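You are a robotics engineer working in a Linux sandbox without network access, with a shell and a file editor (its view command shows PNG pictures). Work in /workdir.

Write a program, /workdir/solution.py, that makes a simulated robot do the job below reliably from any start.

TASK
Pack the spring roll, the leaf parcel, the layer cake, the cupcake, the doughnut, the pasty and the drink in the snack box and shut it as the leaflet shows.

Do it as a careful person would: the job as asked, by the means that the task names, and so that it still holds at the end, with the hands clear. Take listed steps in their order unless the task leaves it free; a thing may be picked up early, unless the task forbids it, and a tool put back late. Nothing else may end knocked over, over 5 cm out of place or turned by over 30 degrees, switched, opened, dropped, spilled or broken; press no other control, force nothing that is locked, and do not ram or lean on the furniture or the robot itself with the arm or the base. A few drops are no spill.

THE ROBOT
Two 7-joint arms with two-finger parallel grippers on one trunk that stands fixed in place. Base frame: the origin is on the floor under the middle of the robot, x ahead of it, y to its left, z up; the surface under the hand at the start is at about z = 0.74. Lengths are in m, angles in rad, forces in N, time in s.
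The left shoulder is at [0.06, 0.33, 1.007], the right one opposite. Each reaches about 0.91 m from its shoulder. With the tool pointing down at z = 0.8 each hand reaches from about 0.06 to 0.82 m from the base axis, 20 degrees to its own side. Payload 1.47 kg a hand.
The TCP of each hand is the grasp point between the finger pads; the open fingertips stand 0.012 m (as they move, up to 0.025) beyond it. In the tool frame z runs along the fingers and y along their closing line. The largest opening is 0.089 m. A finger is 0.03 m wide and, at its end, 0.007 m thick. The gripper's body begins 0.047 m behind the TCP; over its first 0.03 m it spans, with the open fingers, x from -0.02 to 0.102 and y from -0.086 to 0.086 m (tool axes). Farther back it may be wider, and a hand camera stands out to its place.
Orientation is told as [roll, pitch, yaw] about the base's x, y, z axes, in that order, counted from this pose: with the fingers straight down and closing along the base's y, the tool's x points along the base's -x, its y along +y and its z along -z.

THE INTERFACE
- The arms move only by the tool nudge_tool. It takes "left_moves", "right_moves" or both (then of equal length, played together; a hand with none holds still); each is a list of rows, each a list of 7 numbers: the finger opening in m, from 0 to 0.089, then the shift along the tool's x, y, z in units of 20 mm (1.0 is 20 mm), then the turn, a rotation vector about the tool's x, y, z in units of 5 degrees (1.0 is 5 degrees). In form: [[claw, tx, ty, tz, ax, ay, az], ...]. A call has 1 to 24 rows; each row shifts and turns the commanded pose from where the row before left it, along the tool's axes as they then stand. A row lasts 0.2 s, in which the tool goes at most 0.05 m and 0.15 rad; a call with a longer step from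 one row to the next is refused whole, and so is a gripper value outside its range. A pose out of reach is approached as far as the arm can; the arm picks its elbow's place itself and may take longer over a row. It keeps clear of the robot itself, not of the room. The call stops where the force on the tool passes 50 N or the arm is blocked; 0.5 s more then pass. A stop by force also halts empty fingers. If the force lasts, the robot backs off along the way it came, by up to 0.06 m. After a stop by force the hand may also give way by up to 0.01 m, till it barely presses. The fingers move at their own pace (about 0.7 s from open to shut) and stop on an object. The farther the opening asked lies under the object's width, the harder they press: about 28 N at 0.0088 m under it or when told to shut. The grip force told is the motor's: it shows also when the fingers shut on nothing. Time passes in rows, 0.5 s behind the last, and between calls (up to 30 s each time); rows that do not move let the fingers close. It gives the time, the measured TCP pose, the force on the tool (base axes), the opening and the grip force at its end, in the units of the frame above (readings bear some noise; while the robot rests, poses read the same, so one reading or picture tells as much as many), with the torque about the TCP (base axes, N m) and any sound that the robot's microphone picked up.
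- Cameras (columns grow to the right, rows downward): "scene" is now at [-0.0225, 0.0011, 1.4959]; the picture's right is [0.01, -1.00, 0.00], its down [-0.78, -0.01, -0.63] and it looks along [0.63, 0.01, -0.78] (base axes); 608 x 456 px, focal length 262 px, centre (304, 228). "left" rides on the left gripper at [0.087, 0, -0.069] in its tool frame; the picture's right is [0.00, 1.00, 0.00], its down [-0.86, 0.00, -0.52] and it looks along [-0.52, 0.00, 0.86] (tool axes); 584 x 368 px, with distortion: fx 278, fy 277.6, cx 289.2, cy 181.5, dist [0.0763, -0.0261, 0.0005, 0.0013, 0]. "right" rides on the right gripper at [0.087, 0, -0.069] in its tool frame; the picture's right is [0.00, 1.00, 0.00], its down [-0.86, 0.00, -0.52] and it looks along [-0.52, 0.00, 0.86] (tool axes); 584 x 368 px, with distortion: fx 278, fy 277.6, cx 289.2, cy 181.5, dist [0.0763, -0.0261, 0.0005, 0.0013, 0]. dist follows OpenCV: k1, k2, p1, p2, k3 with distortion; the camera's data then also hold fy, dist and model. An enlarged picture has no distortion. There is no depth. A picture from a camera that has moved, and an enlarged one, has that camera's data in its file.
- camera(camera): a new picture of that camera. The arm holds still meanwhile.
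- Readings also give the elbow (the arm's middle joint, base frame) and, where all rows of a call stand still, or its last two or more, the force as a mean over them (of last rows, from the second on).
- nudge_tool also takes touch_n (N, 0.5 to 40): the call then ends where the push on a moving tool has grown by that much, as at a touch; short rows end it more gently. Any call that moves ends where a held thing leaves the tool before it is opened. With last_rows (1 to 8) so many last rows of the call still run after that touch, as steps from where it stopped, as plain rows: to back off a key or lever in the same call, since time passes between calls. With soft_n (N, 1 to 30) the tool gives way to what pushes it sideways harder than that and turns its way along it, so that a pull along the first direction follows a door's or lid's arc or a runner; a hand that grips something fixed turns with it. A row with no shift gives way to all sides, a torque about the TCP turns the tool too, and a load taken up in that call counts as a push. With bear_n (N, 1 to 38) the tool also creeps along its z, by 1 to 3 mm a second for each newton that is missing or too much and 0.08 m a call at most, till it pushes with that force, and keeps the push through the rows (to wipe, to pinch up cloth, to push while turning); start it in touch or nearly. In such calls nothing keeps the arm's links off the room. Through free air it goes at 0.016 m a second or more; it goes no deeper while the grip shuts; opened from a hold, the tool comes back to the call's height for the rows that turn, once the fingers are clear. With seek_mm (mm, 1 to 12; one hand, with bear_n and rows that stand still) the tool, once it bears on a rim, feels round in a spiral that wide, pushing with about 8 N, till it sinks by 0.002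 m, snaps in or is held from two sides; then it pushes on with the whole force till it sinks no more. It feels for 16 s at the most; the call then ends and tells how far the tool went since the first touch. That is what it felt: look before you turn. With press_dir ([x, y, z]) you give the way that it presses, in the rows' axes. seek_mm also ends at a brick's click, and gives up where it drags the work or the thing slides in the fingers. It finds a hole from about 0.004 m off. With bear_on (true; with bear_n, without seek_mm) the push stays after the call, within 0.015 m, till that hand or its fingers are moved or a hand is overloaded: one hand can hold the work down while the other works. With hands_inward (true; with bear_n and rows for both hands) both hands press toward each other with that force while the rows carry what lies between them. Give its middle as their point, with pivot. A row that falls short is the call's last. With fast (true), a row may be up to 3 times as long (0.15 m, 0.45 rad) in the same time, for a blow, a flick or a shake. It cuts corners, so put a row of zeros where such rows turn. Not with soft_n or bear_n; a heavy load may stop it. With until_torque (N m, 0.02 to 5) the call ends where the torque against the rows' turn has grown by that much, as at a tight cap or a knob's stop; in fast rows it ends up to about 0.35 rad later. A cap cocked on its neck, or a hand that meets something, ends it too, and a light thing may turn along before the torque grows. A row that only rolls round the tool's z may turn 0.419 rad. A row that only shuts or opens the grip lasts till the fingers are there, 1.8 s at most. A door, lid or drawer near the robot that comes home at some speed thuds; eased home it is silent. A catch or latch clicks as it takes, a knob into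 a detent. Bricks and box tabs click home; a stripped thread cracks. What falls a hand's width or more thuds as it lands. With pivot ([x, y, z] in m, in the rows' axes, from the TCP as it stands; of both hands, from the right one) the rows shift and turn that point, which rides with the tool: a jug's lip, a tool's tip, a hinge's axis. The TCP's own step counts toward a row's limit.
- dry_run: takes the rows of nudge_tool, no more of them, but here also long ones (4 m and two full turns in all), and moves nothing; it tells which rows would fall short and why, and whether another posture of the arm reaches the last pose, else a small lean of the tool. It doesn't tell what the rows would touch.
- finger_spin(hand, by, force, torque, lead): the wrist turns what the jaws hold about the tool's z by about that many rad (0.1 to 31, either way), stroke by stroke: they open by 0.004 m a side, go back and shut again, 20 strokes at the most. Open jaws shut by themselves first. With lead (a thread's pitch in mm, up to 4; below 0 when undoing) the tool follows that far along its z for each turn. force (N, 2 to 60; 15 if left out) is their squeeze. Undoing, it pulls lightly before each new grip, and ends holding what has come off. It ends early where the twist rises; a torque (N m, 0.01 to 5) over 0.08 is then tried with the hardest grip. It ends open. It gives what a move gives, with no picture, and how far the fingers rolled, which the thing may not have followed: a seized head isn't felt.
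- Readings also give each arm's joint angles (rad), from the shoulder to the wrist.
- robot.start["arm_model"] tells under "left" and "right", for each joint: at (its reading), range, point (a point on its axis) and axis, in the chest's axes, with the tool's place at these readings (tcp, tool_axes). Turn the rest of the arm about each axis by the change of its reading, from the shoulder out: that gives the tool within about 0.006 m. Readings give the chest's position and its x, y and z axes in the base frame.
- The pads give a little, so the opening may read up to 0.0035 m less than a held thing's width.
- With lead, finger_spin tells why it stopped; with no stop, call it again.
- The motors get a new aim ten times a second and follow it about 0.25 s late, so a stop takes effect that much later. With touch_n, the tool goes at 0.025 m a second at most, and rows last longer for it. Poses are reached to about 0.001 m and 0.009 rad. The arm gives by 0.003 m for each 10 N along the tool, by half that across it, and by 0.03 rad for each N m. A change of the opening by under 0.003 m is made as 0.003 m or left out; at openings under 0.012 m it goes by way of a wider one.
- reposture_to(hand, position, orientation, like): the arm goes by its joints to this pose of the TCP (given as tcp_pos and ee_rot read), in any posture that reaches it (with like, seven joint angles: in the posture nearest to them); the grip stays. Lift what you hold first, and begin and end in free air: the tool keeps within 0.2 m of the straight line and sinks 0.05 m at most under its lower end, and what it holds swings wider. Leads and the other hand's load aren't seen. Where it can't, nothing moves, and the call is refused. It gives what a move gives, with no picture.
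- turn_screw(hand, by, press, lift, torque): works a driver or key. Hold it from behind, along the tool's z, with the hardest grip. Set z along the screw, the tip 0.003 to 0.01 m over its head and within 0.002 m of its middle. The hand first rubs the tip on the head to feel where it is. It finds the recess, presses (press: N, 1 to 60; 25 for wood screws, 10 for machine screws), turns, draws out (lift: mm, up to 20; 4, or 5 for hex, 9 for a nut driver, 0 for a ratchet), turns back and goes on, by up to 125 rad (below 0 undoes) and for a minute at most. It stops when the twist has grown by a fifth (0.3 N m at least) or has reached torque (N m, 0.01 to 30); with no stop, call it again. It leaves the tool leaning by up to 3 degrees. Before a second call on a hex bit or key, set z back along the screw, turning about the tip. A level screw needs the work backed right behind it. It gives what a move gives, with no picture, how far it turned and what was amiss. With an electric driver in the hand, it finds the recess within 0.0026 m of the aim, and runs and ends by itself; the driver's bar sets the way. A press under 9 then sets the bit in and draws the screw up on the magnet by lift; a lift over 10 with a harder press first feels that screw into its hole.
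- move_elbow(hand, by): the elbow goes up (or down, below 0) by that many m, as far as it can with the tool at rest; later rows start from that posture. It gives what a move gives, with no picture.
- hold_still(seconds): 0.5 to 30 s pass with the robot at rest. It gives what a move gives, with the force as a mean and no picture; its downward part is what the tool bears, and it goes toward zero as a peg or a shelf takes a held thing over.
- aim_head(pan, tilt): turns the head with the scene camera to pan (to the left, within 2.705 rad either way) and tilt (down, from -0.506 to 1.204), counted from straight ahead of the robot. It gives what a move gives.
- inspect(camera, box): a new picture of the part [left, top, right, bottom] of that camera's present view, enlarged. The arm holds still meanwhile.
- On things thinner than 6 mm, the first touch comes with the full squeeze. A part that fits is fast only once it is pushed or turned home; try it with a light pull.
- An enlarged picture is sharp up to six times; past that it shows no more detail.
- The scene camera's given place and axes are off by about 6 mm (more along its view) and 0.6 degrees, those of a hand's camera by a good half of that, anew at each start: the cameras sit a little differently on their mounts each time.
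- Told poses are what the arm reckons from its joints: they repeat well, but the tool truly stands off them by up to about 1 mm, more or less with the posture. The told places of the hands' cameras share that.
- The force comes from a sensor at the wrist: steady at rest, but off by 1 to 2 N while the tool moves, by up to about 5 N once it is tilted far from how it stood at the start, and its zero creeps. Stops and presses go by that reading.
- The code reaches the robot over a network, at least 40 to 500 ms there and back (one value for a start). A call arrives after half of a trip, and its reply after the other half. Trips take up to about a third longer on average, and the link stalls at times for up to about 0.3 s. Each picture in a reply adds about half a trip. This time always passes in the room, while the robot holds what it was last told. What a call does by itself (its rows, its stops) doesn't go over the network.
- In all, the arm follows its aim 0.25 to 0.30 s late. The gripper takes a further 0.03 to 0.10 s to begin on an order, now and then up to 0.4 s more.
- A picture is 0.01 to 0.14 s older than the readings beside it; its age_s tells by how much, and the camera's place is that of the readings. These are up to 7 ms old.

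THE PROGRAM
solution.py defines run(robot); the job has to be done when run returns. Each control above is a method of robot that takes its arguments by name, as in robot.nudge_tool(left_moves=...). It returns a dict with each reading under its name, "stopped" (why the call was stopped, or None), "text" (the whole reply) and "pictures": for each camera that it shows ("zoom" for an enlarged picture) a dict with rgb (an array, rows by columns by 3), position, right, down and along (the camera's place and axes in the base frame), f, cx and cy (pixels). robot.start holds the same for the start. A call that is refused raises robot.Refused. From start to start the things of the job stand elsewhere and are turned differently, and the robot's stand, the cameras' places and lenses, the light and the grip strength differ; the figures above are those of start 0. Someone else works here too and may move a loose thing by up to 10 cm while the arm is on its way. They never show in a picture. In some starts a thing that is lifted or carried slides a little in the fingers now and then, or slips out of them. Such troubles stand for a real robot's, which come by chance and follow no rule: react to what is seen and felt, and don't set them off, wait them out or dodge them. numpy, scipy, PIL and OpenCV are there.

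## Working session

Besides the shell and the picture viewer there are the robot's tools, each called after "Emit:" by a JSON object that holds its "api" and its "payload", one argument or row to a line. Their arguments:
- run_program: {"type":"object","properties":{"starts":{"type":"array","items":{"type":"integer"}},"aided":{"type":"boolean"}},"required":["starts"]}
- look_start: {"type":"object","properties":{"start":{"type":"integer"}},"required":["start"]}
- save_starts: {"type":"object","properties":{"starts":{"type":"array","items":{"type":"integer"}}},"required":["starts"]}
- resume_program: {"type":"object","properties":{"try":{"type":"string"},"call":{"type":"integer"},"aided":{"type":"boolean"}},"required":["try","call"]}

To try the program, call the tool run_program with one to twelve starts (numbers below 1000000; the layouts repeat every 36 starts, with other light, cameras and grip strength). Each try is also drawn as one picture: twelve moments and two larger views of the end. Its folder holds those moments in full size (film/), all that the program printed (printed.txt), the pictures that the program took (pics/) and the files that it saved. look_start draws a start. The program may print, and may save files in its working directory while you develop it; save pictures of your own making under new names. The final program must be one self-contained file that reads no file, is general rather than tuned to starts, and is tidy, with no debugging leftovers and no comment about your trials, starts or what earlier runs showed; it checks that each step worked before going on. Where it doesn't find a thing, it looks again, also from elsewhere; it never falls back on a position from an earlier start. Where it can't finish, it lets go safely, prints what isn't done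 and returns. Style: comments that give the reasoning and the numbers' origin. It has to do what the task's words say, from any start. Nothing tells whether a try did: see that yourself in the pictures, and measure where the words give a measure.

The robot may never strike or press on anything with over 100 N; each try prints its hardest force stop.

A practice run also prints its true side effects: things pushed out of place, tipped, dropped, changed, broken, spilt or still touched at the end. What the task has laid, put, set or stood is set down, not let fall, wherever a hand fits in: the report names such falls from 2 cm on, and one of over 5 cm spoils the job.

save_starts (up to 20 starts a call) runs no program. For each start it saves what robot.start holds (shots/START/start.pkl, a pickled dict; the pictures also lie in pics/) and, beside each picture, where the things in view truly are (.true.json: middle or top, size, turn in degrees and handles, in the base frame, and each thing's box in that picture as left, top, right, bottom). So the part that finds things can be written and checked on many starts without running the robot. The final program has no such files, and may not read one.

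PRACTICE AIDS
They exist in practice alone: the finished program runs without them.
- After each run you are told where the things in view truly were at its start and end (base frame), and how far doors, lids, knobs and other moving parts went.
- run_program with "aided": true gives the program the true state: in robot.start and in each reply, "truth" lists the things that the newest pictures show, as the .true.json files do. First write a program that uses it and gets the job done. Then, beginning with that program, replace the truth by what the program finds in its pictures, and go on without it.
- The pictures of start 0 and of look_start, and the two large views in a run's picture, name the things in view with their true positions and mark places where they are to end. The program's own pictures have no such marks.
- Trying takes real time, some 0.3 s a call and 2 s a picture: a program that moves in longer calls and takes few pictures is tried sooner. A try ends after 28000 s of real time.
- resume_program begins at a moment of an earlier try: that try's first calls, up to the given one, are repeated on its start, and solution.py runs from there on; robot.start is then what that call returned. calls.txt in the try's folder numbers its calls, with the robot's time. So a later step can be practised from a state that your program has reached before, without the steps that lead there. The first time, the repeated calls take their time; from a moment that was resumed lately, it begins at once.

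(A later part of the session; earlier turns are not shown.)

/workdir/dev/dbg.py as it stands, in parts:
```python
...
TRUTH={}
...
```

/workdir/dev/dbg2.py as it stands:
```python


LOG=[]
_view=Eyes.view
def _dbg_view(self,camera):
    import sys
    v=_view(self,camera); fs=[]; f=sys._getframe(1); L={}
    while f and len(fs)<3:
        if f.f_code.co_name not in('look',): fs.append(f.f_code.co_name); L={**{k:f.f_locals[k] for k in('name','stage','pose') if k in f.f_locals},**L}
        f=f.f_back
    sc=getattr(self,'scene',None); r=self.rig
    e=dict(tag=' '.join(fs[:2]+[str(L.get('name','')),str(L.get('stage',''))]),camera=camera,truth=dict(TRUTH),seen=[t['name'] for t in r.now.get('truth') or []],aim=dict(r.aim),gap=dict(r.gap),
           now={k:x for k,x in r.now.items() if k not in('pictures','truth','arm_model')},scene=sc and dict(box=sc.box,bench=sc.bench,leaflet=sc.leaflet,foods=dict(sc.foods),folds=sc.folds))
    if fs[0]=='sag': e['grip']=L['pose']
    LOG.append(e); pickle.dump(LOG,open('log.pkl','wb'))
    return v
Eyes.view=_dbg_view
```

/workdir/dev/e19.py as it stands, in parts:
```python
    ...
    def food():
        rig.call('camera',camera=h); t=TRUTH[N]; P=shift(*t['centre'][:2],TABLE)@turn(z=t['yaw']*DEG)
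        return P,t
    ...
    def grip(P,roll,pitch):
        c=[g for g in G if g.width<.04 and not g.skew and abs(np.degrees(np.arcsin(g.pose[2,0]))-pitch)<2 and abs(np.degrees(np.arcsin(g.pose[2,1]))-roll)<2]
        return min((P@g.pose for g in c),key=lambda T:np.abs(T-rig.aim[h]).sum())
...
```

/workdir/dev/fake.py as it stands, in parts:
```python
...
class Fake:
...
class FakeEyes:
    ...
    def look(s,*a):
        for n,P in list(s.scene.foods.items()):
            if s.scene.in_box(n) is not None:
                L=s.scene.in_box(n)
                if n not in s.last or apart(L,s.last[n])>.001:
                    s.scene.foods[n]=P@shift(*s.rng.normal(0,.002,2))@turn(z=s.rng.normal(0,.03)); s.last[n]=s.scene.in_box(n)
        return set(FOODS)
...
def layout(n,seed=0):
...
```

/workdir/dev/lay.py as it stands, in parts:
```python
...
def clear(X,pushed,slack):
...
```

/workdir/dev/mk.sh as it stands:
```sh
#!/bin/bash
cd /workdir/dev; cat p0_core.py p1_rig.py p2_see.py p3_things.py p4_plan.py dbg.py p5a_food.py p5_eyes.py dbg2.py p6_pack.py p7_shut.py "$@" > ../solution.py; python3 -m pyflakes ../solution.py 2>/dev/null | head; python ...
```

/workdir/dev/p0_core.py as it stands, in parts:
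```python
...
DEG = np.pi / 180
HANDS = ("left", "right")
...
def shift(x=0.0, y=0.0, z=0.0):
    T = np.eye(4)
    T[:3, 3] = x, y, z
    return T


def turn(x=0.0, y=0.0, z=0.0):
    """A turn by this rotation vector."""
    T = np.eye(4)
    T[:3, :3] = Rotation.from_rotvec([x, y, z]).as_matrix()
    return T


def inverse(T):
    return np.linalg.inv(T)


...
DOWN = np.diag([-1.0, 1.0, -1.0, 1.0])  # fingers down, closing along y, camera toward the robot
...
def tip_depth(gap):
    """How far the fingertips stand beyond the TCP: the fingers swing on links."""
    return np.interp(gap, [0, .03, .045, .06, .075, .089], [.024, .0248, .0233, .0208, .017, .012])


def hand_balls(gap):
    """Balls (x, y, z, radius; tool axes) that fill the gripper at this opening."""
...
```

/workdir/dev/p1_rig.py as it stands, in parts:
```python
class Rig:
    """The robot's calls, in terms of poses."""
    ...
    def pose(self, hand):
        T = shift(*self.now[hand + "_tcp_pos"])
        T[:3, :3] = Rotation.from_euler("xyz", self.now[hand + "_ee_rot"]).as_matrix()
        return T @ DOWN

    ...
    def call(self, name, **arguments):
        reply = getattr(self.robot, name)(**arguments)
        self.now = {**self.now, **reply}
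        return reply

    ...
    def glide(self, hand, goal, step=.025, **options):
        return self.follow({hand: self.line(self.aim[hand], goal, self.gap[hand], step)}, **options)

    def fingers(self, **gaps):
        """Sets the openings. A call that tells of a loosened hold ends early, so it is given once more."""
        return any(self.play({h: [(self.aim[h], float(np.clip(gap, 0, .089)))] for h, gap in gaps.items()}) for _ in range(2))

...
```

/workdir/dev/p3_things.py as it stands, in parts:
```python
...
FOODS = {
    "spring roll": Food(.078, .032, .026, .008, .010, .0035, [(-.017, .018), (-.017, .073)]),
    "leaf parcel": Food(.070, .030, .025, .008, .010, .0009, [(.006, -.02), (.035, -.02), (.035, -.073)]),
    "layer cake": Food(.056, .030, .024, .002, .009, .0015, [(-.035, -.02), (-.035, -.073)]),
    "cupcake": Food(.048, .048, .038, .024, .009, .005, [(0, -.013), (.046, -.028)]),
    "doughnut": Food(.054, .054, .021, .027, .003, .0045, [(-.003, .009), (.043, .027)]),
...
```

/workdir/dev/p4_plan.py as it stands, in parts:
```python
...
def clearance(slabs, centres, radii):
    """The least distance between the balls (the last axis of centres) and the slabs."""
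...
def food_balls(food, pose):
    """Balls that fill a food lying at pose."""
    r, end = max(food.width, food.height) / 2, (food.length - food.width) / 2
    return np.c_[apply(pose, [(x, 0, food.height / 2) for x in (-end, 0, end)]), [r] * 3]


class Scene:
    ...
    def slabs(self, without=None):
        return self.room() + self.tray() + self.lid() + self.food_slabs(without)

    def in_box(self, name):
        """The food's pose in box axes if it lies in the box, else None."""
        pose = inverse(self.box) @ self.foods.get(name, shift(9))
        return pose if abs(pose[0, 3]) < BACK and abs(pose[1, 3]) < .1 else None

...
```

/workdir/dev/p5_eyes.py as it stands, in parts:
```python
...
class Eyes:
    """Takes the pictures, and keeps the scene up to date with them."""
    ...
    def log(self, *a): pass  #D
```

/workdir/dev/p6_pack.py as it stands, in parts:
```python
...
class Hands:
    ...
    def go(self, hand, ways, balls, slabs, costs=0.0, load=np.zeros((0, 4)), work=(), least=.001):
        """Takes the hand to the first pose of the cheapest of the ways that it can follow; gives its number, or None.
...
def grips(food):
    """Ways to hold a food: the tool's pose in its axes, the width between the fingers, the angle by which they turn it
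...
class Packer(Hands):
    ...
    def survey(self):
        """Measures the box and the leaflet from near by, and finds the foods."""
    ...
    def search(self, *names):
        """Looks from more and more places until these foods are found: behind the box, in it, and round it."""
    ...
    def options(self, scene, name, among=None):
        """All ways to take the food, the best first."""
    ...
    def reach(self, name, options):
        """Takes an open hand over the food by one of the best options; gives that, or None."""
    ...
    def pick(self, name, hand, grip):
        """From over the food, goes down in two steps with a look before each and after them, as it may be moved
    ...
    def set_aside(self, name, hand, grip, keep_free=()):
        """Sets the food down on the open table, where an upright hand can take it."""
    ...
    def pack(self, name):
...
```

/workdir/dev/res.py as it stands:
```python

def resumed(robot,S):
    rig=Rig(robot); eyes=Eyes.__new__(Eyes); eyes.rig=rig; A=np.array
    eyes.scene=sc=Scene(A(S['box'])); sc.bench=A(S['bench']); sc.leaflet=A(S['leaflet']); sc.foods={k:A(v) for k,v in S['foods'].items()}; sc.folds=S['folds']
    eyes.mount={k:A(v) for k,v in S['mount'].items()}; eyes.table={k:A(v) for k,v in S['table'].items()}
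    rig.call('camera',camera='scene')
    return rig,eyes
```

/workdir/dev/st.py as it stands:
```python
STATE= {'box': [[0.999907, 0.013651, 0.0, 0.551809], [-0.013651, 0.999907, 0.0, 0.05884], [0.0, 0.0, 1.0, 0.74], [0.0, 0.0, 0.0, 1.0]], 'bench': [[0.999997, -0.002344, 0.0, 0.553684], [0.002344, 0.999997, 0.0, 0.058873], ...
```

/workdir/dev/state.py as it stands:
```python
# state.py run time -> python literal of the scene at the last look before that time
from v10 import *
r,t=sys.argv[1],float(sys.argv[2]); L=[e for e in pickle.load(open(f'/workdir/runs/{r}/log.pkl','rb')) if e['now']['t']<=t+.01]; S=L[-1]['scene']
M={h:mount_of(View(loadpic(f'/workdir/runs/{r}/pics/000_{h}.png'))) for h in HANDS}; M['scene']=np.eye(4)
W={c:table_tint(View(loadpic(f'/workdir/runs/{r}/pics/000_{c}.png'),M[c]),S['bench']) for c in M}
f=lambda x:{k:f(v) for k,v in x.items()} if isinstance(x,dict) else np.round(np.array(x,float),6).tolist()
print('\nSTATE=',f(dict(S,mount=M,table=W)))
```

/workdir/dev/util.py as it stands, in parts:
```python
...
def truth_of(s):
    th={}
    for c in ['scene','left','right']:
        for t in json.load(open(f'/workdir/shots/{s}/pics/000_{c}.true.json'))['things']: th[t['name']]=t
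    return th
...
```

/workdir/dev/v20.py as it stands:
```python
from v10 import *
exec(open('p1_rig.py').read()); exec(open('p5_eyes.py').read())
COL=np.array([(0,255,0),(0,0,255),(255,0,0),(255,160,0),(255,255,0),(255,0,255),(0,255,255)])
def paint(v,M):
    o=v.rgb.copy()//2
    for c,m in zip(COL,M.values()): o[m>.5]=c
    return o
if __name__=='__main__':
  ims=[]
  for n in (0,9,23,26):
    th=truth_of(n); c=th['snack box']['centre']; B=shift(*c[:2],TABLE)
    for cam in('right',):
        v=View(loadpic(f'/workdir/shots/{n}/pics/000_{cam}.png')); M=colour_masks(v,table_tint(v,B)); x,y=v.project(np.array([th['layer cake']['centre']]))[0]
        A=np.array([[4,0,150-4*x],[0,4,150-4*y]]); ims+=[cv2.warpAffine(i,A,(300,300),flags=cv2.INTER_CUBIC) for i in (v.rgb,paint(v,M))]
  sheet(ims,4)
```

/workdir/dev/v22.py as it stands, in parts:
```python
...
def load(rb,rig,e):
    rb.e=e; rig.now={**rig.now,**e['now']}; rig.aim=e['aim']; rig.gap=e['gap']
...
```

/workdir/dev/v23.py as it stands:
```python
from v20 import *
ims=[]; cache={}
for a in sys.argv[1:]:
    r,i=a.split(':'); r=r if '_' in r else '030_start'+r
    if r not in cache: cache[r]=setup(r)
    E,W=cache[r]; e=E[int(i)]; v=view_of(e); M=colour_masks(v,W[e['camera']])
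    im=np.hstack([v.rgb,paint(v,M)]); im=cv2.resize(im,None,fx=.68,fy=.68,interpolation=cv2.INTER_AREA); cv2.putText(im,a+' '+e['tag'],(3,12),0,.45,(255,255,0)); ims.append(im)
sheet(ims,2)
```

```bash
cd /workdir/dev; python3 - <<'E'
import pickle
L=pickle.load(open('/workdir/runs/044_start47/log.pkl','rb'))
print(L[14]['truth']['leaf parcel']); print(L[-1]['truth']['leaf parcel'])
E
python3 v23.py 044_start47:51 044_start47:56 044_start47:61 044_start47:63 044_start47:68 044_start47:70
```

```text
{'name': 'leaf parcel', 'centre': [0.77, -0.062, 0.752], 'size': [0.07, 0.03, 0.025], 'yaw': 99.0, 'tilt': 0, 'foot_top_z': [0.74, 0.765]}
{'name': 'leaf parcel', 'centre': [0.799, -0.062, 0.752], 'size': [0.07, 0.03, 0.025], 'yaw': 72.0, 'tilt': 0, 'foot_top_z': [0.74, 0.765]}
```

View /workdir/pics/a.png

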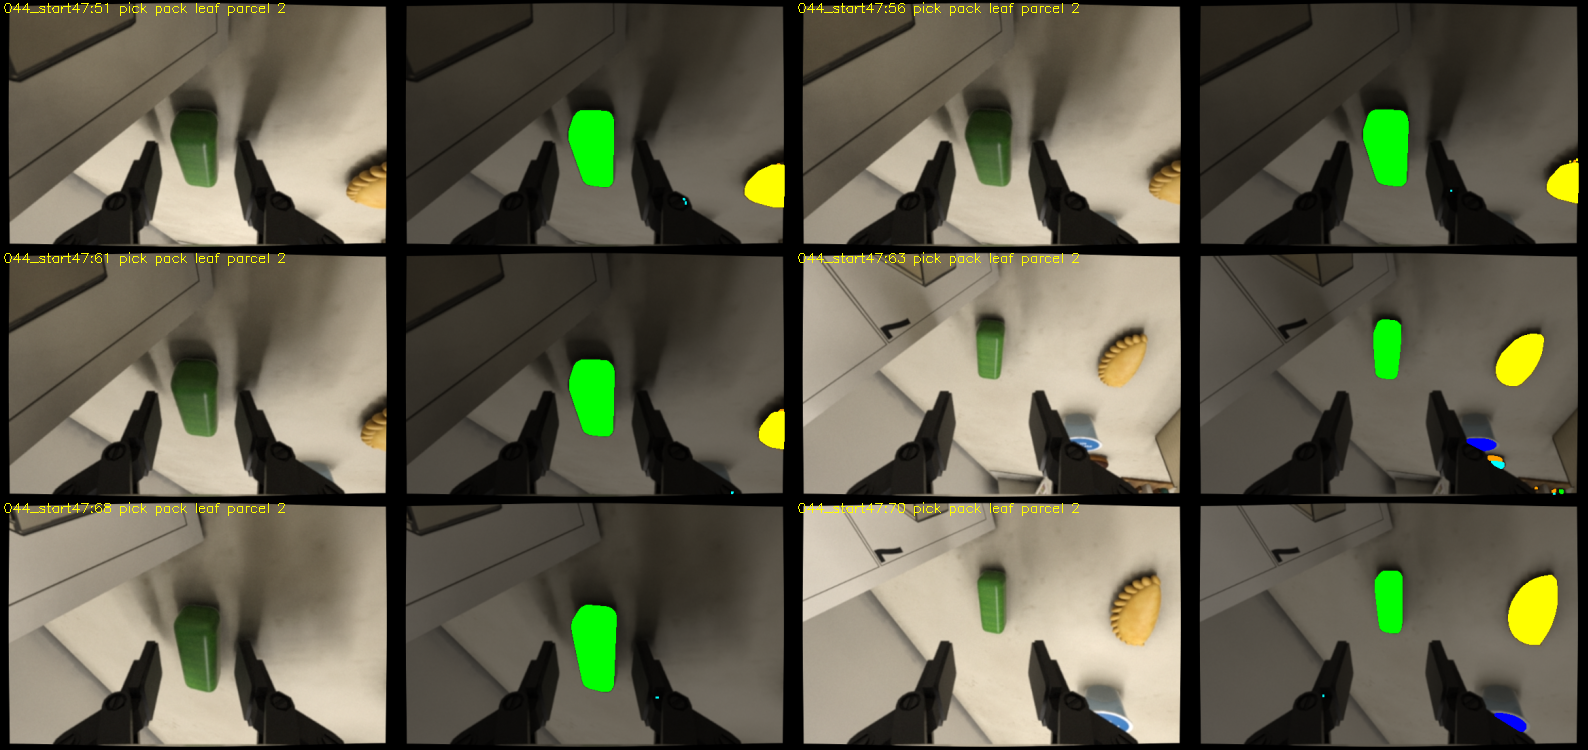

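```bash
cd /workdir/dev; head -30 t20.py t21.py; cat util.py
```

```text
==> t20.py <==
from fake import *
exec(open('/workdir/dev/p7_shut.py').read())
np.set_printoptions(linewidth=200,suppress=True)
R=Fake(0); rig=Rig(R); P=Planner(rig)
def why(h,way,sc):
    arm=rig.arm[h]
    for sw in (-.7,-.35,0,.35,.7):
        q,ok=arm.solve(way[:1],sw); q=q[0]; msg='ok' if ok[0] else 'first %s'%q.round(1)
        for k,T in enumerate(way):
            if msg!='ok': break
            q,th=arm.follow(q,T)
            if not th or not arm.sound(q): msg='row %d %s %s'%(k,th,q.round(2))
            elif clearance(sc.room(),*arm.shape(q,hand_balls(0)[:0]))<.015: msg='row %d hit'%k
        print('   ',h,sw,msg)
box=shift(.605,.01,TABLE); sc=Scene(box); sc.leaflet=box@shift(.2,-.35)
for about in(90,-90):
    f,l=tuck_rows(box,about*DEG); way=np.array([T for T,_ in (f+l)[::3]]); print(about); why('left',way,sc)
steps = [(0, fold) for fold in np.linspace(0, WINGS_IN, 20)] + [(lid, WINGS_IN) for lid in np.linspace(0, LID_HALF, 21)]
box=shift(.615,-.14,TABLE)@turn(z=-.08); sc=Scene(box); sc.leaflet=box@shift(.2,-.35)
why('left',np.array([wing_pinch(box,0,0,1,.06)]+[wing_pinch(box,*s,1) for s in steps[::4]]),sc)

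==> t21.py <==
from fake import *
exec(open('/workdir/dev/p7_shut.py').read())
np.set_printoptions(linewidth=200,suppress=True,precision=2)
Shutter.pinched=lambda s:True
LF=pickle.load(open('/workdir/dev/leaflets.pkl','rb')); done=set()
for n in range(36):
    c=tuple(truth_of(n)['snack box']['centre'][:2])
    if c in done: continue
    done.add(c)
    for k in range(3):
        if (c,k) not in (((.555,-.09),2),((.605,.06),0)): continue
        R=Fake(n); rig=Rig(R); rng=np.random.default_rng(n+k); sc=Scene(shift(*c,TABLE)); sc.leaflet=sc.box@LF[n]; sc.box=sc.box@shift(*rng.uniform(-.015,.015,2))@turn(z=rng.uniform(-.1,.1)); S=Shutter(rig,FakeEyes(sc,rng)); o=[]
        for h in HANDS: S.make_way(h)
        S.fold_wings()
        try: S.tuck_flap()
        except Stuck as e:
            print(c,e,rig.gap)
            for h in HANDS:
                q,cost=S.plan.postures(h,wing_holds(sc.box,SIDE[h]),hand_balls(.03),sc.room()); print(h,rig.joints(h),q,cost,S.plan.spare(h,q,hand_balls(.03),sc.slabs()),S.plan.spare(h,q,hand_balls(.03),[]),S.plan.spare(h,rig.joints(h),hand_balls(.03),[]),S.plan.spare(h,rig.joints(h),hand_balls(.03),sc.slabs()))
import json,pickle,sys,time,glob,os
from PIL import Image
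exec(open('/workdir/dev/p0_core.py').read()); exec(open('/workdir/dev/p2_see.py').read()); exec(open('/workdir/dev/p3_things.py').read())
np.set_printoptions(precision=4,suppress=True,linewidth=170)
def loadpic(f):
    p=json.load(open(f[:-4]+'.json')); p['rgb']=np.array(Image.open(f).convert('RGB')); return p
def truth_of(s):
    th={}
    for c in ['scene','left','right']:
        for t in json.load(open(f'/workdir/shots/{s}/pics/000_{c}.true.json'))['things']: th[t['name']]=t
    return th
def draw(im,view,pieces,pose,col,z=1):
    e=view.project(apply(pose,pieces.reshape(-1,3))).reshape(-1,2,2)
    for a,b in e:
        if np.abs(np.r_[a,b]).max()<3000: cv2.line(im,tuple((((a+.5)*z-.5)*16).astype(int)),tuple(((((a+b)/2+.5)*z-.5)*16).astype(int)),col,1,cv2.LINE_AA,4)
def sheet(ims,cols,out='/workdir/pics/a.png'):
    h=max(i.shape[0] for i in ims); w=max(i.shape[1] for i in ims); S=np.zeros((h*((len(ims)+cols-1)//cols),w*cols,3),np.uint8)
    for k,i in enumerate(ims): S[k//cols*h:k//cols*h+i.shape[0],k%cols*w:k%cols*w+i.shape[1]]=i
    Image.fromarray(S).save(out)
```

```bash
cd /workdir/dev; cat > t23.py <<'E'
from fake import *
K=[]
_pick=Packer.pick
def pk(s,name,hand,grip):
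    G=grip.pose; p,r=np.degrees(np.arcsin(G[2,:2])); ends=grip.width>FOODS[name].width
    if abs(r)>3 or grip.skew or ends or abs(p)>35: K.append('%s%s p%d r%d s%d'%(name[:4],' ends'*ends,round(p),round(r),round(grip.skew/DEG)))
    return _pick(s,name,hand,grip)
Packer.pick=pk
def trial2(n,seed):
    R=Fake(n); rig=Rig(R); sc=layout(n,seed); rng=np.random.default_rng(n+77*seed)
    for nme in rng.choice(list(FOODS),2*(seed>0),replace=False):   # the other person's moves
        for _ in range(50):
            a=rng.uniform(0,6.3); d=rng.uniform(.04,.1); P=shift(d*np.cos(a),d*np.sin(a))@sc.foods[nme]@turn(z=rng.uniform(-.4,.4)); B=food_balls(FOODS[nme],P)
            if clearance(sc.slabs(nme)[1:],B[:,:3],B[:,3])>.015 and np.hypot(P[0,3]-.06,abs(P[1,3])-.33)<.85 and P[0,3]>.28: sc.foods[nme]=P; break
    P=Packer(rig,FakeEyes(sc,np.random.default_rng(n))); res='ok'; K.clear(); out=io.StringIO()
    with contextlib.redirect_stdout(out):
        try:
            for name in FOODS: P.pack(name)
        except Stuck as e: res='STUCK %s %s'%(e,sc.foods[name][:2,3].round(2))
    o=out.getvalue()
    print(n,seed,res,'t %.0f'%R.t,'room',o.count(' room ['),'aside',o.count('aside'),'nopush',o.count('no push'),K,flush=True)
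if __name__=='__main__':
    for seed in eval(sys.argv[2]):
        for n in eval(sys.argv[1]): trial2(n,seed)
E
cat > all2.sh <<'E'
#!/bin/bash
cd /workdir/dev; export OMP_NUM_THREADS=1; (python3 t23.py "range(0,36,2)" $1 > /tmp/a.txt 2>&1 &  python3 t23.py "range(1,36,2)" $1 > /tmp/b.txt 2>&1; wait); sort -n /tmp/a.txt /tmp/b.txt > /tmp/c.txt; grep -v " ok .*nopush 0 \[\]" /tmp/c.txt | cut -c1-170; awk '/ ok /{n++;t+=$5;r+=$7;s+=$9}END{print n" ok of "NR"; mean t",t/n,"room",r/n,"aside",s/n}' /tmp/c.txt
E
chmod +x all2.sh; time ./all2.sh "[0]"
```

```text
0 0 ok t 395 room 2 aside 1 nopush 0 ['spri p20 r0 s-35']
1 0 ok t 483 room 2 aside 4 nopush 0 ['leaf p10 r-10 s0', 'cupc p-40 r0 s0']
4 0 ok t 350 room 1 aside 1 nopush 0 ['cupc p40 r0 s0']
7 0 ok t 338 room 0 aside 1 nopush 0 ['past p0 r10 s0']
10 0 ok t 420 room 2 aside 2 nopush 0 ['laye p52 r0 s35', 'drin p-40 r0 s0']
12 0 ok t 450 room 2 aside 2 nopush 0 ['drin p-40 r0 s0']
14 0 ok t 347 room 1 aside 1 nopush 0 ['leaf p-40 r0 s0']
17 0 ok t 439 room 3 aside 2 nopush 0 ['spri p0 r10 s0', 'doug p-40 r0 s0']
18 0 ok t 386 room 0 aside 3 nopush 0 ['past p-10 r-10 s0']
21 0 ok t 397 room 1 aside 2 nopush 0 ['leaf ends p30 r0 s0']
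26 0 ok t 369 room 1 aside 2 nopush 0 ['past p0 r-18 s0', 'drin p-40 r0 s0']
28 0 ok t 441 room 1 aside 3 nopush 0 ['spri p-40 r0 s20']
31 0 ok t 448 room 3 aside 2 nopush 0 ['doug p-40 r0 s0']
34 0 ok t 444 room 2 aside 3 nopush 0 ['laye p0 r18 s0']
36 ok of 36; mean t 391.444 room 1.66667 aside 1.33333
real	8m25.525s
user	16m3.242s
sys	0m14.817s
```

```bash
cd /workdir/dev; cat > e20.py <<'E'

def kind(g,name):
    p,r=np.degrees(np.arcsin(g.pose[2,:2])); return int(g.width>FOODS[name].width),abs(round(p/10)*10),abs(round(r)),abs(round(g.skew/DEG))
_sag=Eyes.sag
def _s(self,hand,name,pose):
    r=_sag(self,hand,name,pose); t=TRUTH[name]; held=self.rig.aim[hand]@inverse(pose)
    print('      sag',r,'true %.0f'%((held[2,3]-t['foot_top_z'][0])*1e3),'tilt',t['tilt'],'gap %.1f w %.1f'%(self.rig.gap[hand]*1e3,self.rig.now[hand+'_width']*1e3),self.rig.now[hand+'_finger_force']); return r
Eyes.sag=_s
_sq=Packer.squeeze
def _q(self,hand,name,grip):
    r=_sq(self,hand,name,grip); print('      squeezed',r,'gap %.1f w %.1f'%(self.rig.gap[hand]*1e3,self.rig.now[hand+'_width']*1e3),self.rig.now[hand+'_finger_force']); return r
Packer.squeeze=_q
TESTS=[('leaf parcel',(1,20,0,0)),('leaf parcel',(1,30,0,0)),('leaf parcel',(0,20,0,35)),('layer cake',(1,30,0,0)),('layer cake',(0,0,10,0)),('layer cake',(0,0,18,0)),
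       ('pasty',(0,0,18,0)),('pasty',(0,10,10,0)),('pasty',(1,20,0,0)),('spring roll',(0,0,10,0)),('spring roll',(0,0,18,0)),('spring roll',(1,20,0,0))]
def run(robot):
    rig=Rig(robot); eyes=Eyes(rig); sc=eyes.scene; P=Packer(rig,eyes); P.survey()
    for name,k in TESTS:
        P.search(name)
        among=[(h,g) for h in HANDS for g in grips(FOODS[name]) if kind(g,name)==k]
        for _ in range(2):
            o=P.reach(name,P.options(sc,name,among)); print(name,k,o and o.hand)
            if not o: break
            g=P.pick(name,o.hand,o.grip)
            if g: P.set_aside(name,o.hand,g); break
E
./mk.sh e20.py; python3 - <<'E'
from util import *
for n in range(36):
    th=truth_of(n); b=np.array(th['snack box']['centre'][:2]); 
    N=('spring roll','leaf parcel','layer cake','pasty')
    if all(k in th for k in N) and max(th[k]['centre'][0] for k in N)<.68: print(n,b,[(np.array(th[k]['centre'][:2])-b).round(2).tolist() for k in N])
E
```

```text
9 [0.555 0.01 ] [[0.05, -0.18], [0.02, -0.32], [-0.16, 0.0], [-0.02, 0.25]]
13 [ 0.555 -0.04 ] [[-0.18, -0.14], [-0.22, -0.26], [0.01, -0.2], [-0.05, 0.21]]
20 [ 0.555 -0.04 ] [[-0.22, -0.2], [-0.13, -0.0], [0.01, -0.32], [-0.05, 0.34]]
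```

Emit:
{"api": "run_program", "payload": {
  "starts": [9,13],
  "aided": true
}}

```text
start 9: the program ran to its end; ended at 398 s after 296 calls; force stops 0; side effects: none; picture: runs/048_start9/film.png
truly, at the start (base frame, m): spring roll middle [0.602, -0.168, 0.753], turned -64.0 degrees; snack box inside top [0.559, 0.01, 0.742], turned -90.0 degrees; leaf parcel middle [0.577, -0.31, 0.752], turned 2.0 degrees; layer cake middle [0.392, 0.013, 0.752], turned 143.0 degrees; cupcake middle [0.718, -0.094, 0.759], turned 43.0 degrees; doughnut middle [0.702, 0.332, 0.751], turned 45.0 degrees; pasty middle [0.532, 0.259, 0.75], turned -66.0 degrees; snack box middle [0.555, 0.01, 0.741], turned -90.0 degrees; snack box right lid wing middle [0.629, -0.114, 0.886], turned to 0.0 degrees (shut 90.0, open 0.0); snack box right wall top middle [0.555, -0.094, 0.811], turned to 90.0 degrees (shut 90.0, open 0.0); snack box right front ear middle [0.515, -0.093, 0.774], turned to 89.6 degrees (shut 90.0, open 0.0); snack box tuck flap middle [0.629, 0.01, 0.988], turned to 0.0 degrees (shut 90.0, open 0.0); snack box right outer wall middle [0.555, -0.096, 0.776], turned to 89.6 degrees (shut 90.0, open 0.0); snack box right inner wall middle [0.555, -0.091, 0.776], turned to 90.0 degrees (shut 90.0, open 0.0); snack box lid middle [0.629, 0.01, 0.883], turned to 0.0 degrees (shut 90.0, open 0.0); snack box front wall middle [0.481, 0.01, 0.776], turned to 90.0 degrees (shut 90.0, open 0.0)
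truly, at the end (base frame, m): spring roll middle [0.37, -0.05, 0.753], turned 30.0 degrees; snack box inside top [0.559, 0.01, 0.742], turned -90.0 degrees; leaf parcel middle [0.368, -0.15, 0.752], turned 0.0 degrees; layer cake middle [0.37, 0.101, 0.752], turned 150.0 degrees; doughnut middle [0.702, 0.332, 0.751], turned 45.0 degrees; pasty middle [0.419, 0.199, 0.75], turned -92.0 degrees; snack box middle [0.555, 0.01, 0.741], turned -90.0 degrees; snack box front wall middle [0.481, 0.01, 0.776], turned to 90.0 degrees (shut 90.0, open 0.0); snack box left wall top middle [0.555, 0.114, 0.811], turned to 90.0 degrees (shut 90.0, open 0.0); snack box left inner wall middle [0.555, 0.111, 0.776], turned to 90.0 degrees (shut 90.0, open 0.0); snack box right lid wing middle [0.629, -0.114, 0.886], turned to 0.0 degrees (shut 90.0, open 0.0); snack box left outer wall middle [0.555, 0.116, 0.776], turned to 89.6 degrees (shut 90.0, open 0.0); snack box lid middle [0.629, 0.01, 0.883], turned to 0.0 degrees (shut 90.0, open 0.0); snack box back wall middle [0.628, 0.01, 0.776], turned to 90.0 degrees (shut 90.0, open 0.0); snack box tuck flap middle [0.629, 0.01, 0.988], turned to 0.0 degrees (shut 90.0, open 0.0); snack box left lid wing middle [0.628, 0.135, 0.886], turned to 0.0 degrees (shut 90.0, open 0.0)
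truly, parts that move: snack box right lid wing turns from 90 (shut) to 0 (open) degrees: 0 at the start, 0 to 0 on the way, 0 at the end; snack box right wall top turns from 90 (shut) to 0 (open) degrees: 90 at the start, 90 to 90 on the way, 90 at the end; snack box right front ear turns from 90 (shut) to 0 (open) degrees: 89.6 at the start, 89.6 to 89.6 on the way, 89.6 at the end; snack box tuck flap turns from 90 (shut) to 0 (open) degrees: 0 at the start, 0 to 0 on the way, 0 at the end; snack box right outer wall turns from 90 (shut) to 0 (open) degrees: 89.6 at the start, 89.6 to 89.6 on the way, 89.6 at the end; snack box right inner wall turns from 90 (shut) to 0 (open) degrees: 90 at the start, 90 to 90 on the way, 90 at the end; snack box lid turns from 90 (shut) to 0 (open) degrees: 0 at the start, 0 to 0 on the way, 0 at the end; snack box front wall turns from 90 (shut) to 0 (open) degrees: 90 at the start, 90 to 90 on the way, 90 at the end
leaflet [ 0.198 -0.381] 3.1 0.32
leaf parcel (1, 20, 0, 0) right
      squeezed True gap 69.1 w 69.2 0.9
      sag 0.0 true 1 tilt 0 gap 69.1 w 69.2 1.0
      sag 0.0 true 0 tilt 0 gap 69.1 w 69.2 0.9
leaf parcel (1, 30, 0, 0) right
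      squeezed True gap 69.1 w 69.2 1.4
      sag 0.0 true 0 tilt 0 gap 69.1 w 69.2 0.2
      sag 0.0 true 0 tilt 0 gap 69.1 w 69.2 1.2
leaf parcel (0, 20, 0, 35) right
      squeezed True gap 29.1 w 29.2 1.8
      sag 0.0 true 0 tilt 0 gap 29.1 w 29.2 1.4
      sag 0.0 true -1 tilt 0 gap 29.1 w 29.2 0.9
layer cake (1, 30, 0, 0) left
      squeezed True gap 54.5 w 54.4 0.5
      sag 0.002 true 1 tilt 0 gap 54.5 w 54.4 0.4
      sag 0.002 true 1 tilt 0 gap 54.5 w 54.4 1.2
layer cake (0, 0, 10, 0) left
      squeezed True gap 28.5 w 28.8 2.3
      sag 0.0 true 2 tilt 2 gap 28.5 w 28.4 2.3
      sag 0.0 true 2 tilt 3 gap 28.5 w 28.4 2.3
layer cake (0, 0, 18, 0) left
      squeezed True gap 28.5 w 29.2 2.7
      sag 0.0 true 1 tilt 1 gap 28.5 w 29.2 3.4
      sag 0.0 true 1 tilt 1 gap 28.5 w 29.2 3.4
pasty (0, 0, 18, 0) left
      squeezed True gap 30.6 w 31.2 1.1
      sag None true 30 tilt 0 gap 30.6 w 30.8 0.1
   on lifting None
pasty (0, 0, 18, 0) left
      squeezed True gap 30.6 w 30.8 0.9
      sag None true 30 tilt 0 gap 30.6 w 30.4 0.1
   on lifting None
pasty (0, 10, 10, 0) left
      squeezed True gap 30.6 w 31.2 2.0
      sag 0.0 true 1 tilt 0 gap 30.6 w 31.2 1.6
      sag 0.0 true 1 tilt 0 gap 30.6 w 31.2 1.6
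pasty (1, 20, 0, 0) left
      squeezed True gap 70.6 w 71.2 0.5
      sag None true 30 tilt 0 gap 70.6 w 70.4 0.1
   on lifting None
pasty (1, 20, 0, 0) left
      squeezed True gap 70.6 w 71.2 1.0
      sag None true 30 tilt 0 gap 70.6 w 70.4 0.1
   on lifting None
spring roll (0, 0, 10, 0) None
spring roll (0, 0, 18, 0) None
spring roll (1, 20, 0, 0) right
      squeezed True gap 74.5 w 74.4 1.8
      sag 0.0 true 0 tilt 0 gap 74.5 w 74.4 1.2
      sag 0.0 true 0 tilt 0 gap 74.5 w 74.4 1.4

start 13: the program ran to its end; ended at 462 s after 313 calls; force stops 0; side effects: snack pasty was dropped, not set down; pasty was let fall 9 cm into its place; picture: runs/048_start13/film.png
truly, at the start (base frame, m): spring roll middle [0.371, -0.185, 0.753], turned 52.0 degrees; snack box inside top [0.559, -0.04, 0.742], turned -90.0 degrees; leaf parcel middle [0.332, -0.297, 0.752], turned -12.0 degrees; layer cake middle [0.569, -0.237, 0.752], turned -27.0 degrees; cupcake middle [0.602, 0.13, 0.759], turned -55.0 degrees; doughnut middle [0.708, 0.122, 0.751], turned -118.0 degrees; pasty middle [0.51, 0.17, 0.75], turned -20.0 degrees; drink middle [0.748, 0.289, 0.76], turned 67.0 degrees; snack box middle [0.555, -0.04, 0.741], turned -90.0 degrees; snack box tuck flap middle [0.629, -0.04, 0.988], turned to 0.0 degrees (shut 90.0, open 0.0); snack box right lid wing middle [0.629, -0.164, 0.886], turned to 0.0 degrees (shut 90.0, open 0.0); snack box right wall top middle [0.555, -0.144, 0.811], turned to 90.0 degrees (shut 90.0, open 0.0); snack box left lid wing middle [0.628, 0.085, 0.886], turned to 0.0 degrees (shut 90.0, open 0.0); snack box lid middle [0.629, -0.04, 0.883], turned to 0.0 degrees (shut 90.0, open 0.0); snack box right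 front ear middle [0.515, -0.143, 0.774], turned to 89.6 degrees (shut 90.0, open 0.0); snack box left wall top middle [0.555, 0.064, 0.811], turned to 90.0 degrees (shut 90.0, open 0.0)
truly, at the end (base frame, m): spring roll middle [0.32, -0.199, 0.753], turned 60.0 degrees; snack box inside top [0.559, -0.04, 0.742], turned -90.0 degrees; leaf parcel middle [0.369, -0.048, 0.752], turned 120.0 degrees; cupcake middle [0.602, 0.13, 0.759], turned -55.0 degrees; doughnut middle [0.708, 0.122, 0.751], turned -118.0 degrees; pasty middle [0.336, 0.125, 0.75], turned -59.0 degrees; drink middle [0.748, 0.289, 0.76], turned 67.0 degrees; snack box middle [0.555, -0.04, 0.741], turned -90.0 degrees; snack box front wall middle [0.482, -0.04, 0.776], turned to 90.0 degrees (shut 90.0, open 0.0); snack box right wall top middle [0.555, -0.144, 0.811], turned to 90.0 degrees (shut 90.0, open 0.0); snack box right inner wall middle [0.555, -0.141, 0.776], turned to 90.0 degrees (shut 90.0, open 0.0); snack box right lid wing middle [0.629, -0.164, 0.886], turned to 0.0 degrees (shut 90.0, open 0.0); short teal divider middle [0.485, 0.455, 0.768], turned -90.0 degrees; long white divider middle [0.525, 0.455, 0.768], turned -90.0 degrees; snack box lid middle [0.629, -0.04, 0.883], turned to 0.0 degrees (shut 90.0, open 0.0); divider rack middle [0.525, 0.455, 0.75], turned -90.0 degrees
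truly, parts that move: snack box tuck flap turns from 90 (shut) to 0 (open) degrees: 0 at the start, 0 to 0 on the way, 0 at the end; snack box right lid wing turns from 90 (shut) to 0 (open) degrees: 0 at the start, 0 to 0 on the way, 0 at the end; snack box right wall top turns from 90 (shut) to 0 (open) degrees: 90 at the start, 90 to 90 on the way, 90 at the end; snack box left lid wing turns from 90 (shut) to 0 (open) degrees: 0 at the start, 0 to 0 on the way, 0 at the end; snack box lid turns from 90 (shut) to 0 (open) degrees: 0 at the start, 0 to 0 on the way, 0 at the end; snack box right front ear turns from 90 (shut) to 0 (open) degrees: 89.6 at the start, 89.6 to 89.6 on the way, 89.6 at the end; snack box left wall top turns from 90 (shut) to 0 (open) degrees: 90 at the start, 90 to 90 on the way, 90 at the end; snack box right outer wall turns from 90 (shut) to 0 (open) degrees: 89.6 at the start, 89.6 to 89.6 on the way, 89.6 at the end
leaflet [ 0.15  -0.349] 9.6 0.31
leaf parcel (1, 20, 0, 0) right
      squeezed True gap 69.1 w 69.1 0.9
      sag 0.002 true 2 tilt 0 gap 69.1 w 69.1 0.6
      sag 0.004 true 2 tilt 0 gap 69.1 w 69.1 1.0
leaf parcel (1, 30, 0, 0) right
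      squeezed True gap 69.1 w 69.1 1.0
      sag 0.0 true 0 tilt 0 gap 69.1 w 69.1 1.1
      sag 0.0 true 1 tilt 0 gap 69.1 w 69.1 0.7
leaf parcel (0, 20, 0, 35) right
      squeezed True gap 29.1 w 28.8 3.5
      sag 0.0 true 0 tilt 0 gap 29.1 w 28.8 3.4
      sag 0.0 true 0 tilt 0 gap 29.1 w 28.8 2.8
layer cake (1, 30, 0, 0) right
      squeezed True gap 54.5 w 53.1 1.6
      sag 0.0 true -0 tilt 0 gap 54.5 w 53.1 0.4
      sag 0.002 true 1 tilt 0 gap 54.5 w 53.1 0.4
layer cake (0, 0, 10, 0) right
      squeezed True gap 28.5 w 28.5 2.3
      sag 0.004 true 6 tilt 10 gap 28.5 w 28.0 1.3
      sag 0.004 true 6 tilt 10 gap 28.5 w 28.0 1.3
layer cake (0, 0, 18, 0) right
      squeezed True gap 28.5 w 28.8 3.3
      sag 0.002 true 3 tilt 5 gap 28.5 w 28.5 2.2
      sag 0.002 true 3 tilt 5 gap 28.5 w 28.5 2.2
pasty (0, 0, 18, 0) left
      squeezed True gap 30.6 w 31.2 1.2
      sag 0.0 true 0 tilt 0 gap 30.6 w 31.2 1.3
      sag 0.0 true 0 tilt 0 gap 30.6 w 31.2 1.0
pasty (0, 10, 10, 0) left
      squeezed True gap 30.6 w 32.0 3.7
      sag 0.0 true 1 tilt 0 gap 30.6 w 32.0 3.7
      sag 0.0 true 0 tilt 0 gap 30.6 w 32.0 3.6
pasty (1, 20, 0, 0) left
      squeezed True gap 70.6 w 71.2 1.4
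      sag 0.0 true 0 tilt 0 gap 70.6 w 71.2 0.6
      sag 0.0 true 0 tilt 0 gap 70.6 w 71.2 0.6
   sag 0.0 over 0.007
      sag None true 95 tilt 0 gap 70.6 w 70.4 0.0
   lost on the way
spring roll (0, 0, 10, 0) right
      squeezed True gap 28.5 w 28.0 2.6
      sag 0.0 true 1 tilt 9 gap 28.5 w 28.0 3.1
      sag 0.0 true 2 tilt 9 gap 28.5 w 28.0 2.7
spring roll (0, 0, 18, 0) right
      squeezed True gap 28.5 w 29.1 4.1
      sag 0.004 true 4 tilt 6 gap 28.5 w 28.8 3.4
      sag 0.004 true 4 tilt 7 gap 28.5 w 28.8 2.7
spring roll (1, 20, 0, 0) right
   gap 73.6 w 72.3 2.1 2.1
      squeezed True gap 73.6 w 72.3 2.1
      sag 0.0 true 1 tilt 0 gap 73.6 w 72.3 0.9
      sag 0.0 true 1 tilt 0 gap 73.6 w 72.3 1.4
```

```bash
cd /workdir/dev; cat ../runs/044_start52/printed.txt; python3 - <<'E'
import pickle
for i,e in enumerate(pickle.load(open('/workdir/runs/044_start52/log.pkl','rb'))[:34]):
    t=e['truth'].get('spring roll'); print(i,e['tag'],e['camera'],e['now']['t'],t and (t['centre'],t['yaw'],t['tilt']))
E
grep camera ../runs/044_start52/calls.txt | awk '$2>140 && $2<260' | tr '\n' ';'
```

```text
leaflet [ 0.198 -0.366] 1.5 0.29
survey t27 box [1. 1.] spri 1 leaf 0 laye 3 cupc 2 doug 2 past 2 drin 10
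spring roll room [-0.16  0.04] []
sprin r 4.7 2.6 aside
sprin r 0.7 0.0 ok   on lifting None
sprin r 0.7 0.0 ok   !! t=147 heard: thud, thu
   lost on the way
 s -17,-15/6 TILT 180 t153
  no push [0.042, 0.008, -0.006, -0.003]
leaf  r 1.0 0.0 ok s p p t232
layer r 0.8 0.0 ok s p t285
cupca l 0.7 0.0 ok s p t342
dough l 2.6 0.4 aside
   moved at stage 1 True 0.069
dough l 1.1 0.2 ok s -2,-10/0 p t412
pasty l 0.9 0.0 ok   moved at stage 2 True 0.003
pasty l 0.9 0.0 ok s -1,-13/2 t467
 s -16,-12/6 TILT 180 t467
  no push [0.041, 0.007, -0.006, -0.003]
 s 4,2/1 true+[-4. -0.] t467
 s t467
 s t467
 s -4,1/0 t467
 s -1,-13/2 t467
drink l 0.5 0.0 ok room -2   sag 0.0 over 0.028
 s -17,-7/0 t516
shut 0.05 0.06 0.78 0.92
shut 0.24 0.23 0.72 0.86
Stopped, as the lid doesn't lie flush with its wings and flap inside. Not packed: nothing. The box isn't shut.
0 survey run   right 8.1 None
1 find_leaflet survey   right 12.9 ([0.829, -0.053, 0.753], -95.0, 0)
2 survey run   left 16.2 ([0.829, -0.053, 0.753], -95.0, 0)
3 search survey   scene 21.3 ([0.829, -0.053, 0.753], -95.0, 0)
4 search survey   left 27.4 ([0.829, -0.053, 0.753], -95.0, 0)
5 slide_box pack spring roll  right 42.5 ([0.829, -0.053, 0.753], -95.0, 0)
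6 slide_box pack spring roll  right 54.1 ([0.829, -0.053, 0.753], -95.0, 0)
7 pick pack spring roll 0 right 68.8 ([0.829, -0.053, 0.753], -95.0, 0)
8 pick pack spring roll 1 right 71.7 ([0.829, -0.053, 0.753], -95.0, 0)
9 pick pack spring roll 2 right 74.4 ([0.829, -0.053, 0.753], -95.0, 0)
10 sag pick spring roll 2 right 83.1 ([0.83, -0.053, 0.783], -95.0, 0)
11 sag put spring roll  right 88.4 ([0.616, -0.206, 0.848], 150.0, 0)
12 put set_aside spring roll  right 98.5 ([0.616, -0.207, 0.753], 150.0, 0)
13 pick pack spring roll 0 right 104.2 ([0.616, -0.207, 0.753], 150.0, 0)
14 pick pack spring roll 1 right 106.9 ([0.616, -0.207, 0.753], 150.0, 0)
15 pick pack spring roll 2 right 109.6 ([0.616, -0.207, 0.753], 150.0, 0)
16 sag pick spring roll 2 right 119.0 ([0.617, -0.207, 0.753], 151.0, 0)
17 pick pack spring roll 2 right 125.5 ([0.617, -0.207, 0.753], 151.0, 0)
18 pick pack spring roll 0 right 128.9 ([0.617, -0.207, 0.753], 151.0, 0)
19 pick pack spring roll 1 right 131.6 ([0.617, -0.207, 0.753], 151.0, 0)
20 pick pack spring roll 2 right 134.2 ([0.617, -0.207, 0.753], 151.0, 0)
21 sag pick spring roll 2 right 142.3 ([0.617, -0.207, 0.783], 151.0, 0)
22 sag put spring roll  right 150.2 ([0.349, 0.06, 0.755], 8.0, 180)
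23 pick pack leaf parcel 0 right 167.1 ([0.349, 0.06, 0.755], 8.0, 180)
24 pick pack leaf parcel 1 right 170.2 ([0.349, 0.06, 0.755], 8.0, 180)
25 pick pack leaf parcel 2 right 173.1 ([0.349, 0.06, 0.755], 8.0, 180)
26 sag pick leaf parcel 2 right 180.7 ([0.349, 0.06, 0.755], 8.0, 180)
27 sag put leaf parcel  right 192.3 ([0.349, 0.06, 0.755], 8.0, 180)
28 put pack leaf parcel  right 203.2 ([0.349, 0.06, 0.755], 8.0, 180)
29 push stow leaf parcel  right 215.5 ([0.349, 0.06, 0.755], 8.0, 180)
30 push stow leaf parcel  right 232.4 ([0.349, 0.06, 0.755], 8.0, 180)
31 pick pack layer cake 0 right 243.6 ([0.349, 0.06, 0.755], 8.0, 180)
32 pick pack layer cake 1 right 247.3 ([0.349, 0.06, 0.755], 8.0, 180)
33 pick pack layer cake 2 right 250.0 ([0.349, 0.06, 0.755], 8.0, 180)
92 142.3 s camera;97 150.2 s camera;105 167.2 s camera;108 170.3 s camera;110 173.1 s camera;117 180.7 s camera;121 192.4 s camera;127 203.3 s camera;134 215.6 s camera;142 232.4 s camera;148 243.7 s camera;151 247.3 s camera;153 250.1 s camera;160 257.0 s camera;
```

```bash
cd /workdir/dev; python3 state.py 044_start52 167.2 > st.py; cat > e21.py <<'E'

def run(robot):
    rig,eyes=resumed(robot,STATE); sc=eyes.scene; P=Packer(rig,eyes); name='spring roll'; h='right'; food=FOODS[name]
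    def show(tag):
        eyes.look(h); t=TRUTH[name]; b=TRUTH['snack box']; print(tag,'rel',((np.array(t['centre'])-b['centre'])*1e3).round(),t['yaw'],t['tilt'],'box',b['centre'],'seen',(sc.in_box(name)[:2,3]*1e3).round())
    rig.fingers(right=0.0); show('start')
    for move,press,lean in (((.01,0),.001,0),((.008,0),.002,0),((0,.008),.002,0),((-.01,0),.003,0),((.01,0),.002,15)):
        T=sc.foods[name][:3,3]
        tools=[shift(*T+[0,0,food.height+.002*(lean>0)*2])@turn(y=-lean*DEG)@turn(z=y*DEG)@DOWN@shift(z=-tip_depth(0)) for y in (0,90,180,270)]
        ways=np.array([[shift(z=.06)@t,t,shift(*move)@t] for t in tools])
        b=P.go(h,ways,hand_balls(0),sc.slabs(name)); t=tools[b]
        rig.glide(h,shift(z=.008)@t); f0=np.array(rig.call('hold_still',seconds=.5)['right_force'])
        rig.glide(h,shift(z=-press)@t,.003); f1=np.array(rig.call('hold_still',seconds=.5)['right_force'])
        rig.glide(h,shift(*move)@rig.aim[h],.004); f2=np.array(rig.call('hold_still',seconds=.5)['right_force'])
        rig.glide(h,shift(z=.06)@rig.aim[h]); show('%s press %s lean %s yaw %d F %s %s'%(move,press,lean,b*90,(f1-f0).round(1),(f2-f0).round(1)))
E
./mk.sh res.py st.py e21.py
```

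```text
(no output)
```

Emit:
{"api": "resume_program", "payload": {
  "try": "044_start52",
  "call": 97,
  "aided": true
}}

```text
start 52: the program ran to its end; ended at 203 s after 48 calls; force stops 0; side effects: none; picture: runs/049_start52/film.png
truly, at the start (base frame, m): snack box inside top [0.559, -0.04, 0.742], turned -90.0 degrees; leaf parcel middle [0.417, -0.215, 0.752], turned -145.0 degrees; layer cake middle [0.628, -0.324, 0.752], turned -144.0 degrees; cupcake middle [0.707, 0.077, 0.759], turned 96.0 degrees; doughnut middle [0.814, 0.117, 0.751], turned -142.0 degrees; pasty middle [0.545, 0.195, 0.75], turned -22.0 degrees; drink middle [0.382, 0.247, 0.76], turned -5.0 degrees; snack box middle [0.555, -0.04, 0.741], turned -90.0 degrees; snack box left lid wing middle [0.628, 0.085, 0.886], turned to 0.0 degrees (shut 90.0, open 0.0); snack box left wall top middle [0.555, 0.064, 0.811], turned to 90.0 degrees (shut 90.0, open 0.0); snack box left outer wall middle [0.555, 0.066, 0.776], turned to 89.6 degrees (shut 90.0, open 0.0); snack box left inner wall middle [0.555, 0.061, 0.776], turned to 90.0 degrees (shut 90.0, open 0.0); snack box tuck flap middle [0.629, -0.04, 0.988], turned to 0.0 degrees (shut 90.0, open 0.0); snack box right lid wing middle [0.629, -0.164, 0.886], turned to 0.0 degrees (shut 90.0, open 0.0); snack box lid middle [0.629, -0.04, 0.883], turned to 0.0 degrees (shut 90.0, open 0.0); snack box right wall top middle [0.555, -0.144, 0.811], turned to 90.0 degrees (shut 90.0, open 0.0)
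truly, at the end (base frame, m): spring roll middle [0.357, 0.064, 0.755], turned 8.0 degrees; snack box inside top [0.388, 0.003, 0.742], turned -87.0 degrees; leaf parcel middle [0.417, -0.215, 0.752], turned -145.0 degrees; layer cake middle [0.628, -0.324, 0.752], turned -144.0 degrees; cupcake middle [0.707, 0.077, 0.759], turned 96.0 degrees; doughnut middle [0.814, 0.117, 0.751], turned -142.0 degrees; pasty middle [0.545, 0.195, 0.75], turned -22.0 degrees; drink middle [0.382, 0.247, 0.76], turned -5.0 degrees; snack box middle [0.384, 0.003, 0.741], turned -87.0 degrees; snack box left wall top middle [0.379, 0.107, 0.811], turned to 89.9 degrees (shut 90.0, open 0.0); snack box left inner wall middle [0.379, 0.104, 0.776], turned to 89.8 degrees (shut 90.0, open 0.0); snack box left outer wall middle [0.379, 0.109, 0.776], turned to 89.6 degrees (shut 90.0, open 0.0); snack box left front ear middle [0.339, 0.104, 0.775], turned to 89.6 degrees (shut 90.0, open 0.0); snack box front wall middle [0.311, -0.001, 0.776], turned to 89.9 degrees (shut 90.0, open 0.0); snack box lid middle [0.458, 0.007, 0.883], turned to 0.1 degrees (shut 90.0, open 0.0); snack box left lid wing middle [0.451, 0.131, 0.886], turned to 0.0 degrees (shut 90.0, open 0.0)
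truly, parts that move: snack box left lid wing turns from 90 (shut) to 0 (open) degrees: 0 at the start, 0 to 0 on the way, 0 at the end; snack box left wall top turns from 90 (shut) to 0 (open) degrees: 90 at the start, 89.9 to 90 on the way, 89.9 at the end; snack box left outer wall turns from 90 (shut) to 0 (open) degrees: 89.6 at the start, 89.6 to 89.6 on the way, 89.6 at the end; snack box left inner wall turns from 90 (shut) to 0 (open) degrees: 90 at the start, 89.8 to 90 on the way, 89.8 at the end; snack box tuck flap turns from 90 (shut) to 0 (open) degrees: 0 at the start, 0 to 0.1 on the way, 0.1 at the end; snack box right lid wing turns from 90 (shut) to 0 (open) degrees: 0 at the start, 0 to 0 on the way, -0 at the end; snack box lid turns from 90 (shut) to 0 (open) degrees: 0 at the start, 0 to 0.1 on the way, 0.1 at the end; snack box right wall top turns from 90 (shut) to 0 (open) degrees: 90 at the start, 90 to 90.3 on the way, 90.3 at the end
start rel [-35.  57.  14.] 8.0 180 box [0.384, 0.003, 0.741] seen [-33.  59.]
(0.01, 0) press 0.001 lean 0 yaw 0 F [ 0.2 -0.2  1. ] [0.3 0.  0.5] rel [-33.  58.  14.] 8.0 180 box [0.384, 0.003, 0.741] seen [-32.  59.]
(0.008, 0) press 0.002 lean 0 yaw 0 F [0.1 0.  1.3] [-0.3 -0.8  1.4] rel [-27.  57.  14.] 8.0 180 box [0.384, 0.003, 0.741] seen [-23.  59.]
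(0, 0.008) press 0.002 lean 0 yaw 0 F [0.2 0.1 1.2] [0.5 0.1 1.1] rel [-27.  61.  14.] 8.0 180 box [0.384, 0.003, 0.741] seen [-24.  63.]
(-0.01, 0) press 0.003 lean 0 yaw 0 F [-0.4 -0.4  1.9] [ 0.3 -0.2  1.9] rel [-35.  61.  14.] 8.0 180 box [0.384, 0.003, 0.741] seen [-24.  63.]
(0.01, 0) press 0.002 lean 15 yaw 0 F [ 0.1 -0.1  0.7] [-0.2 -0.4  0.6] rel [-27.  61.  14.] 8.0 180 box [0.384, 0.003, 0.741] seen [-24.  63.]
```

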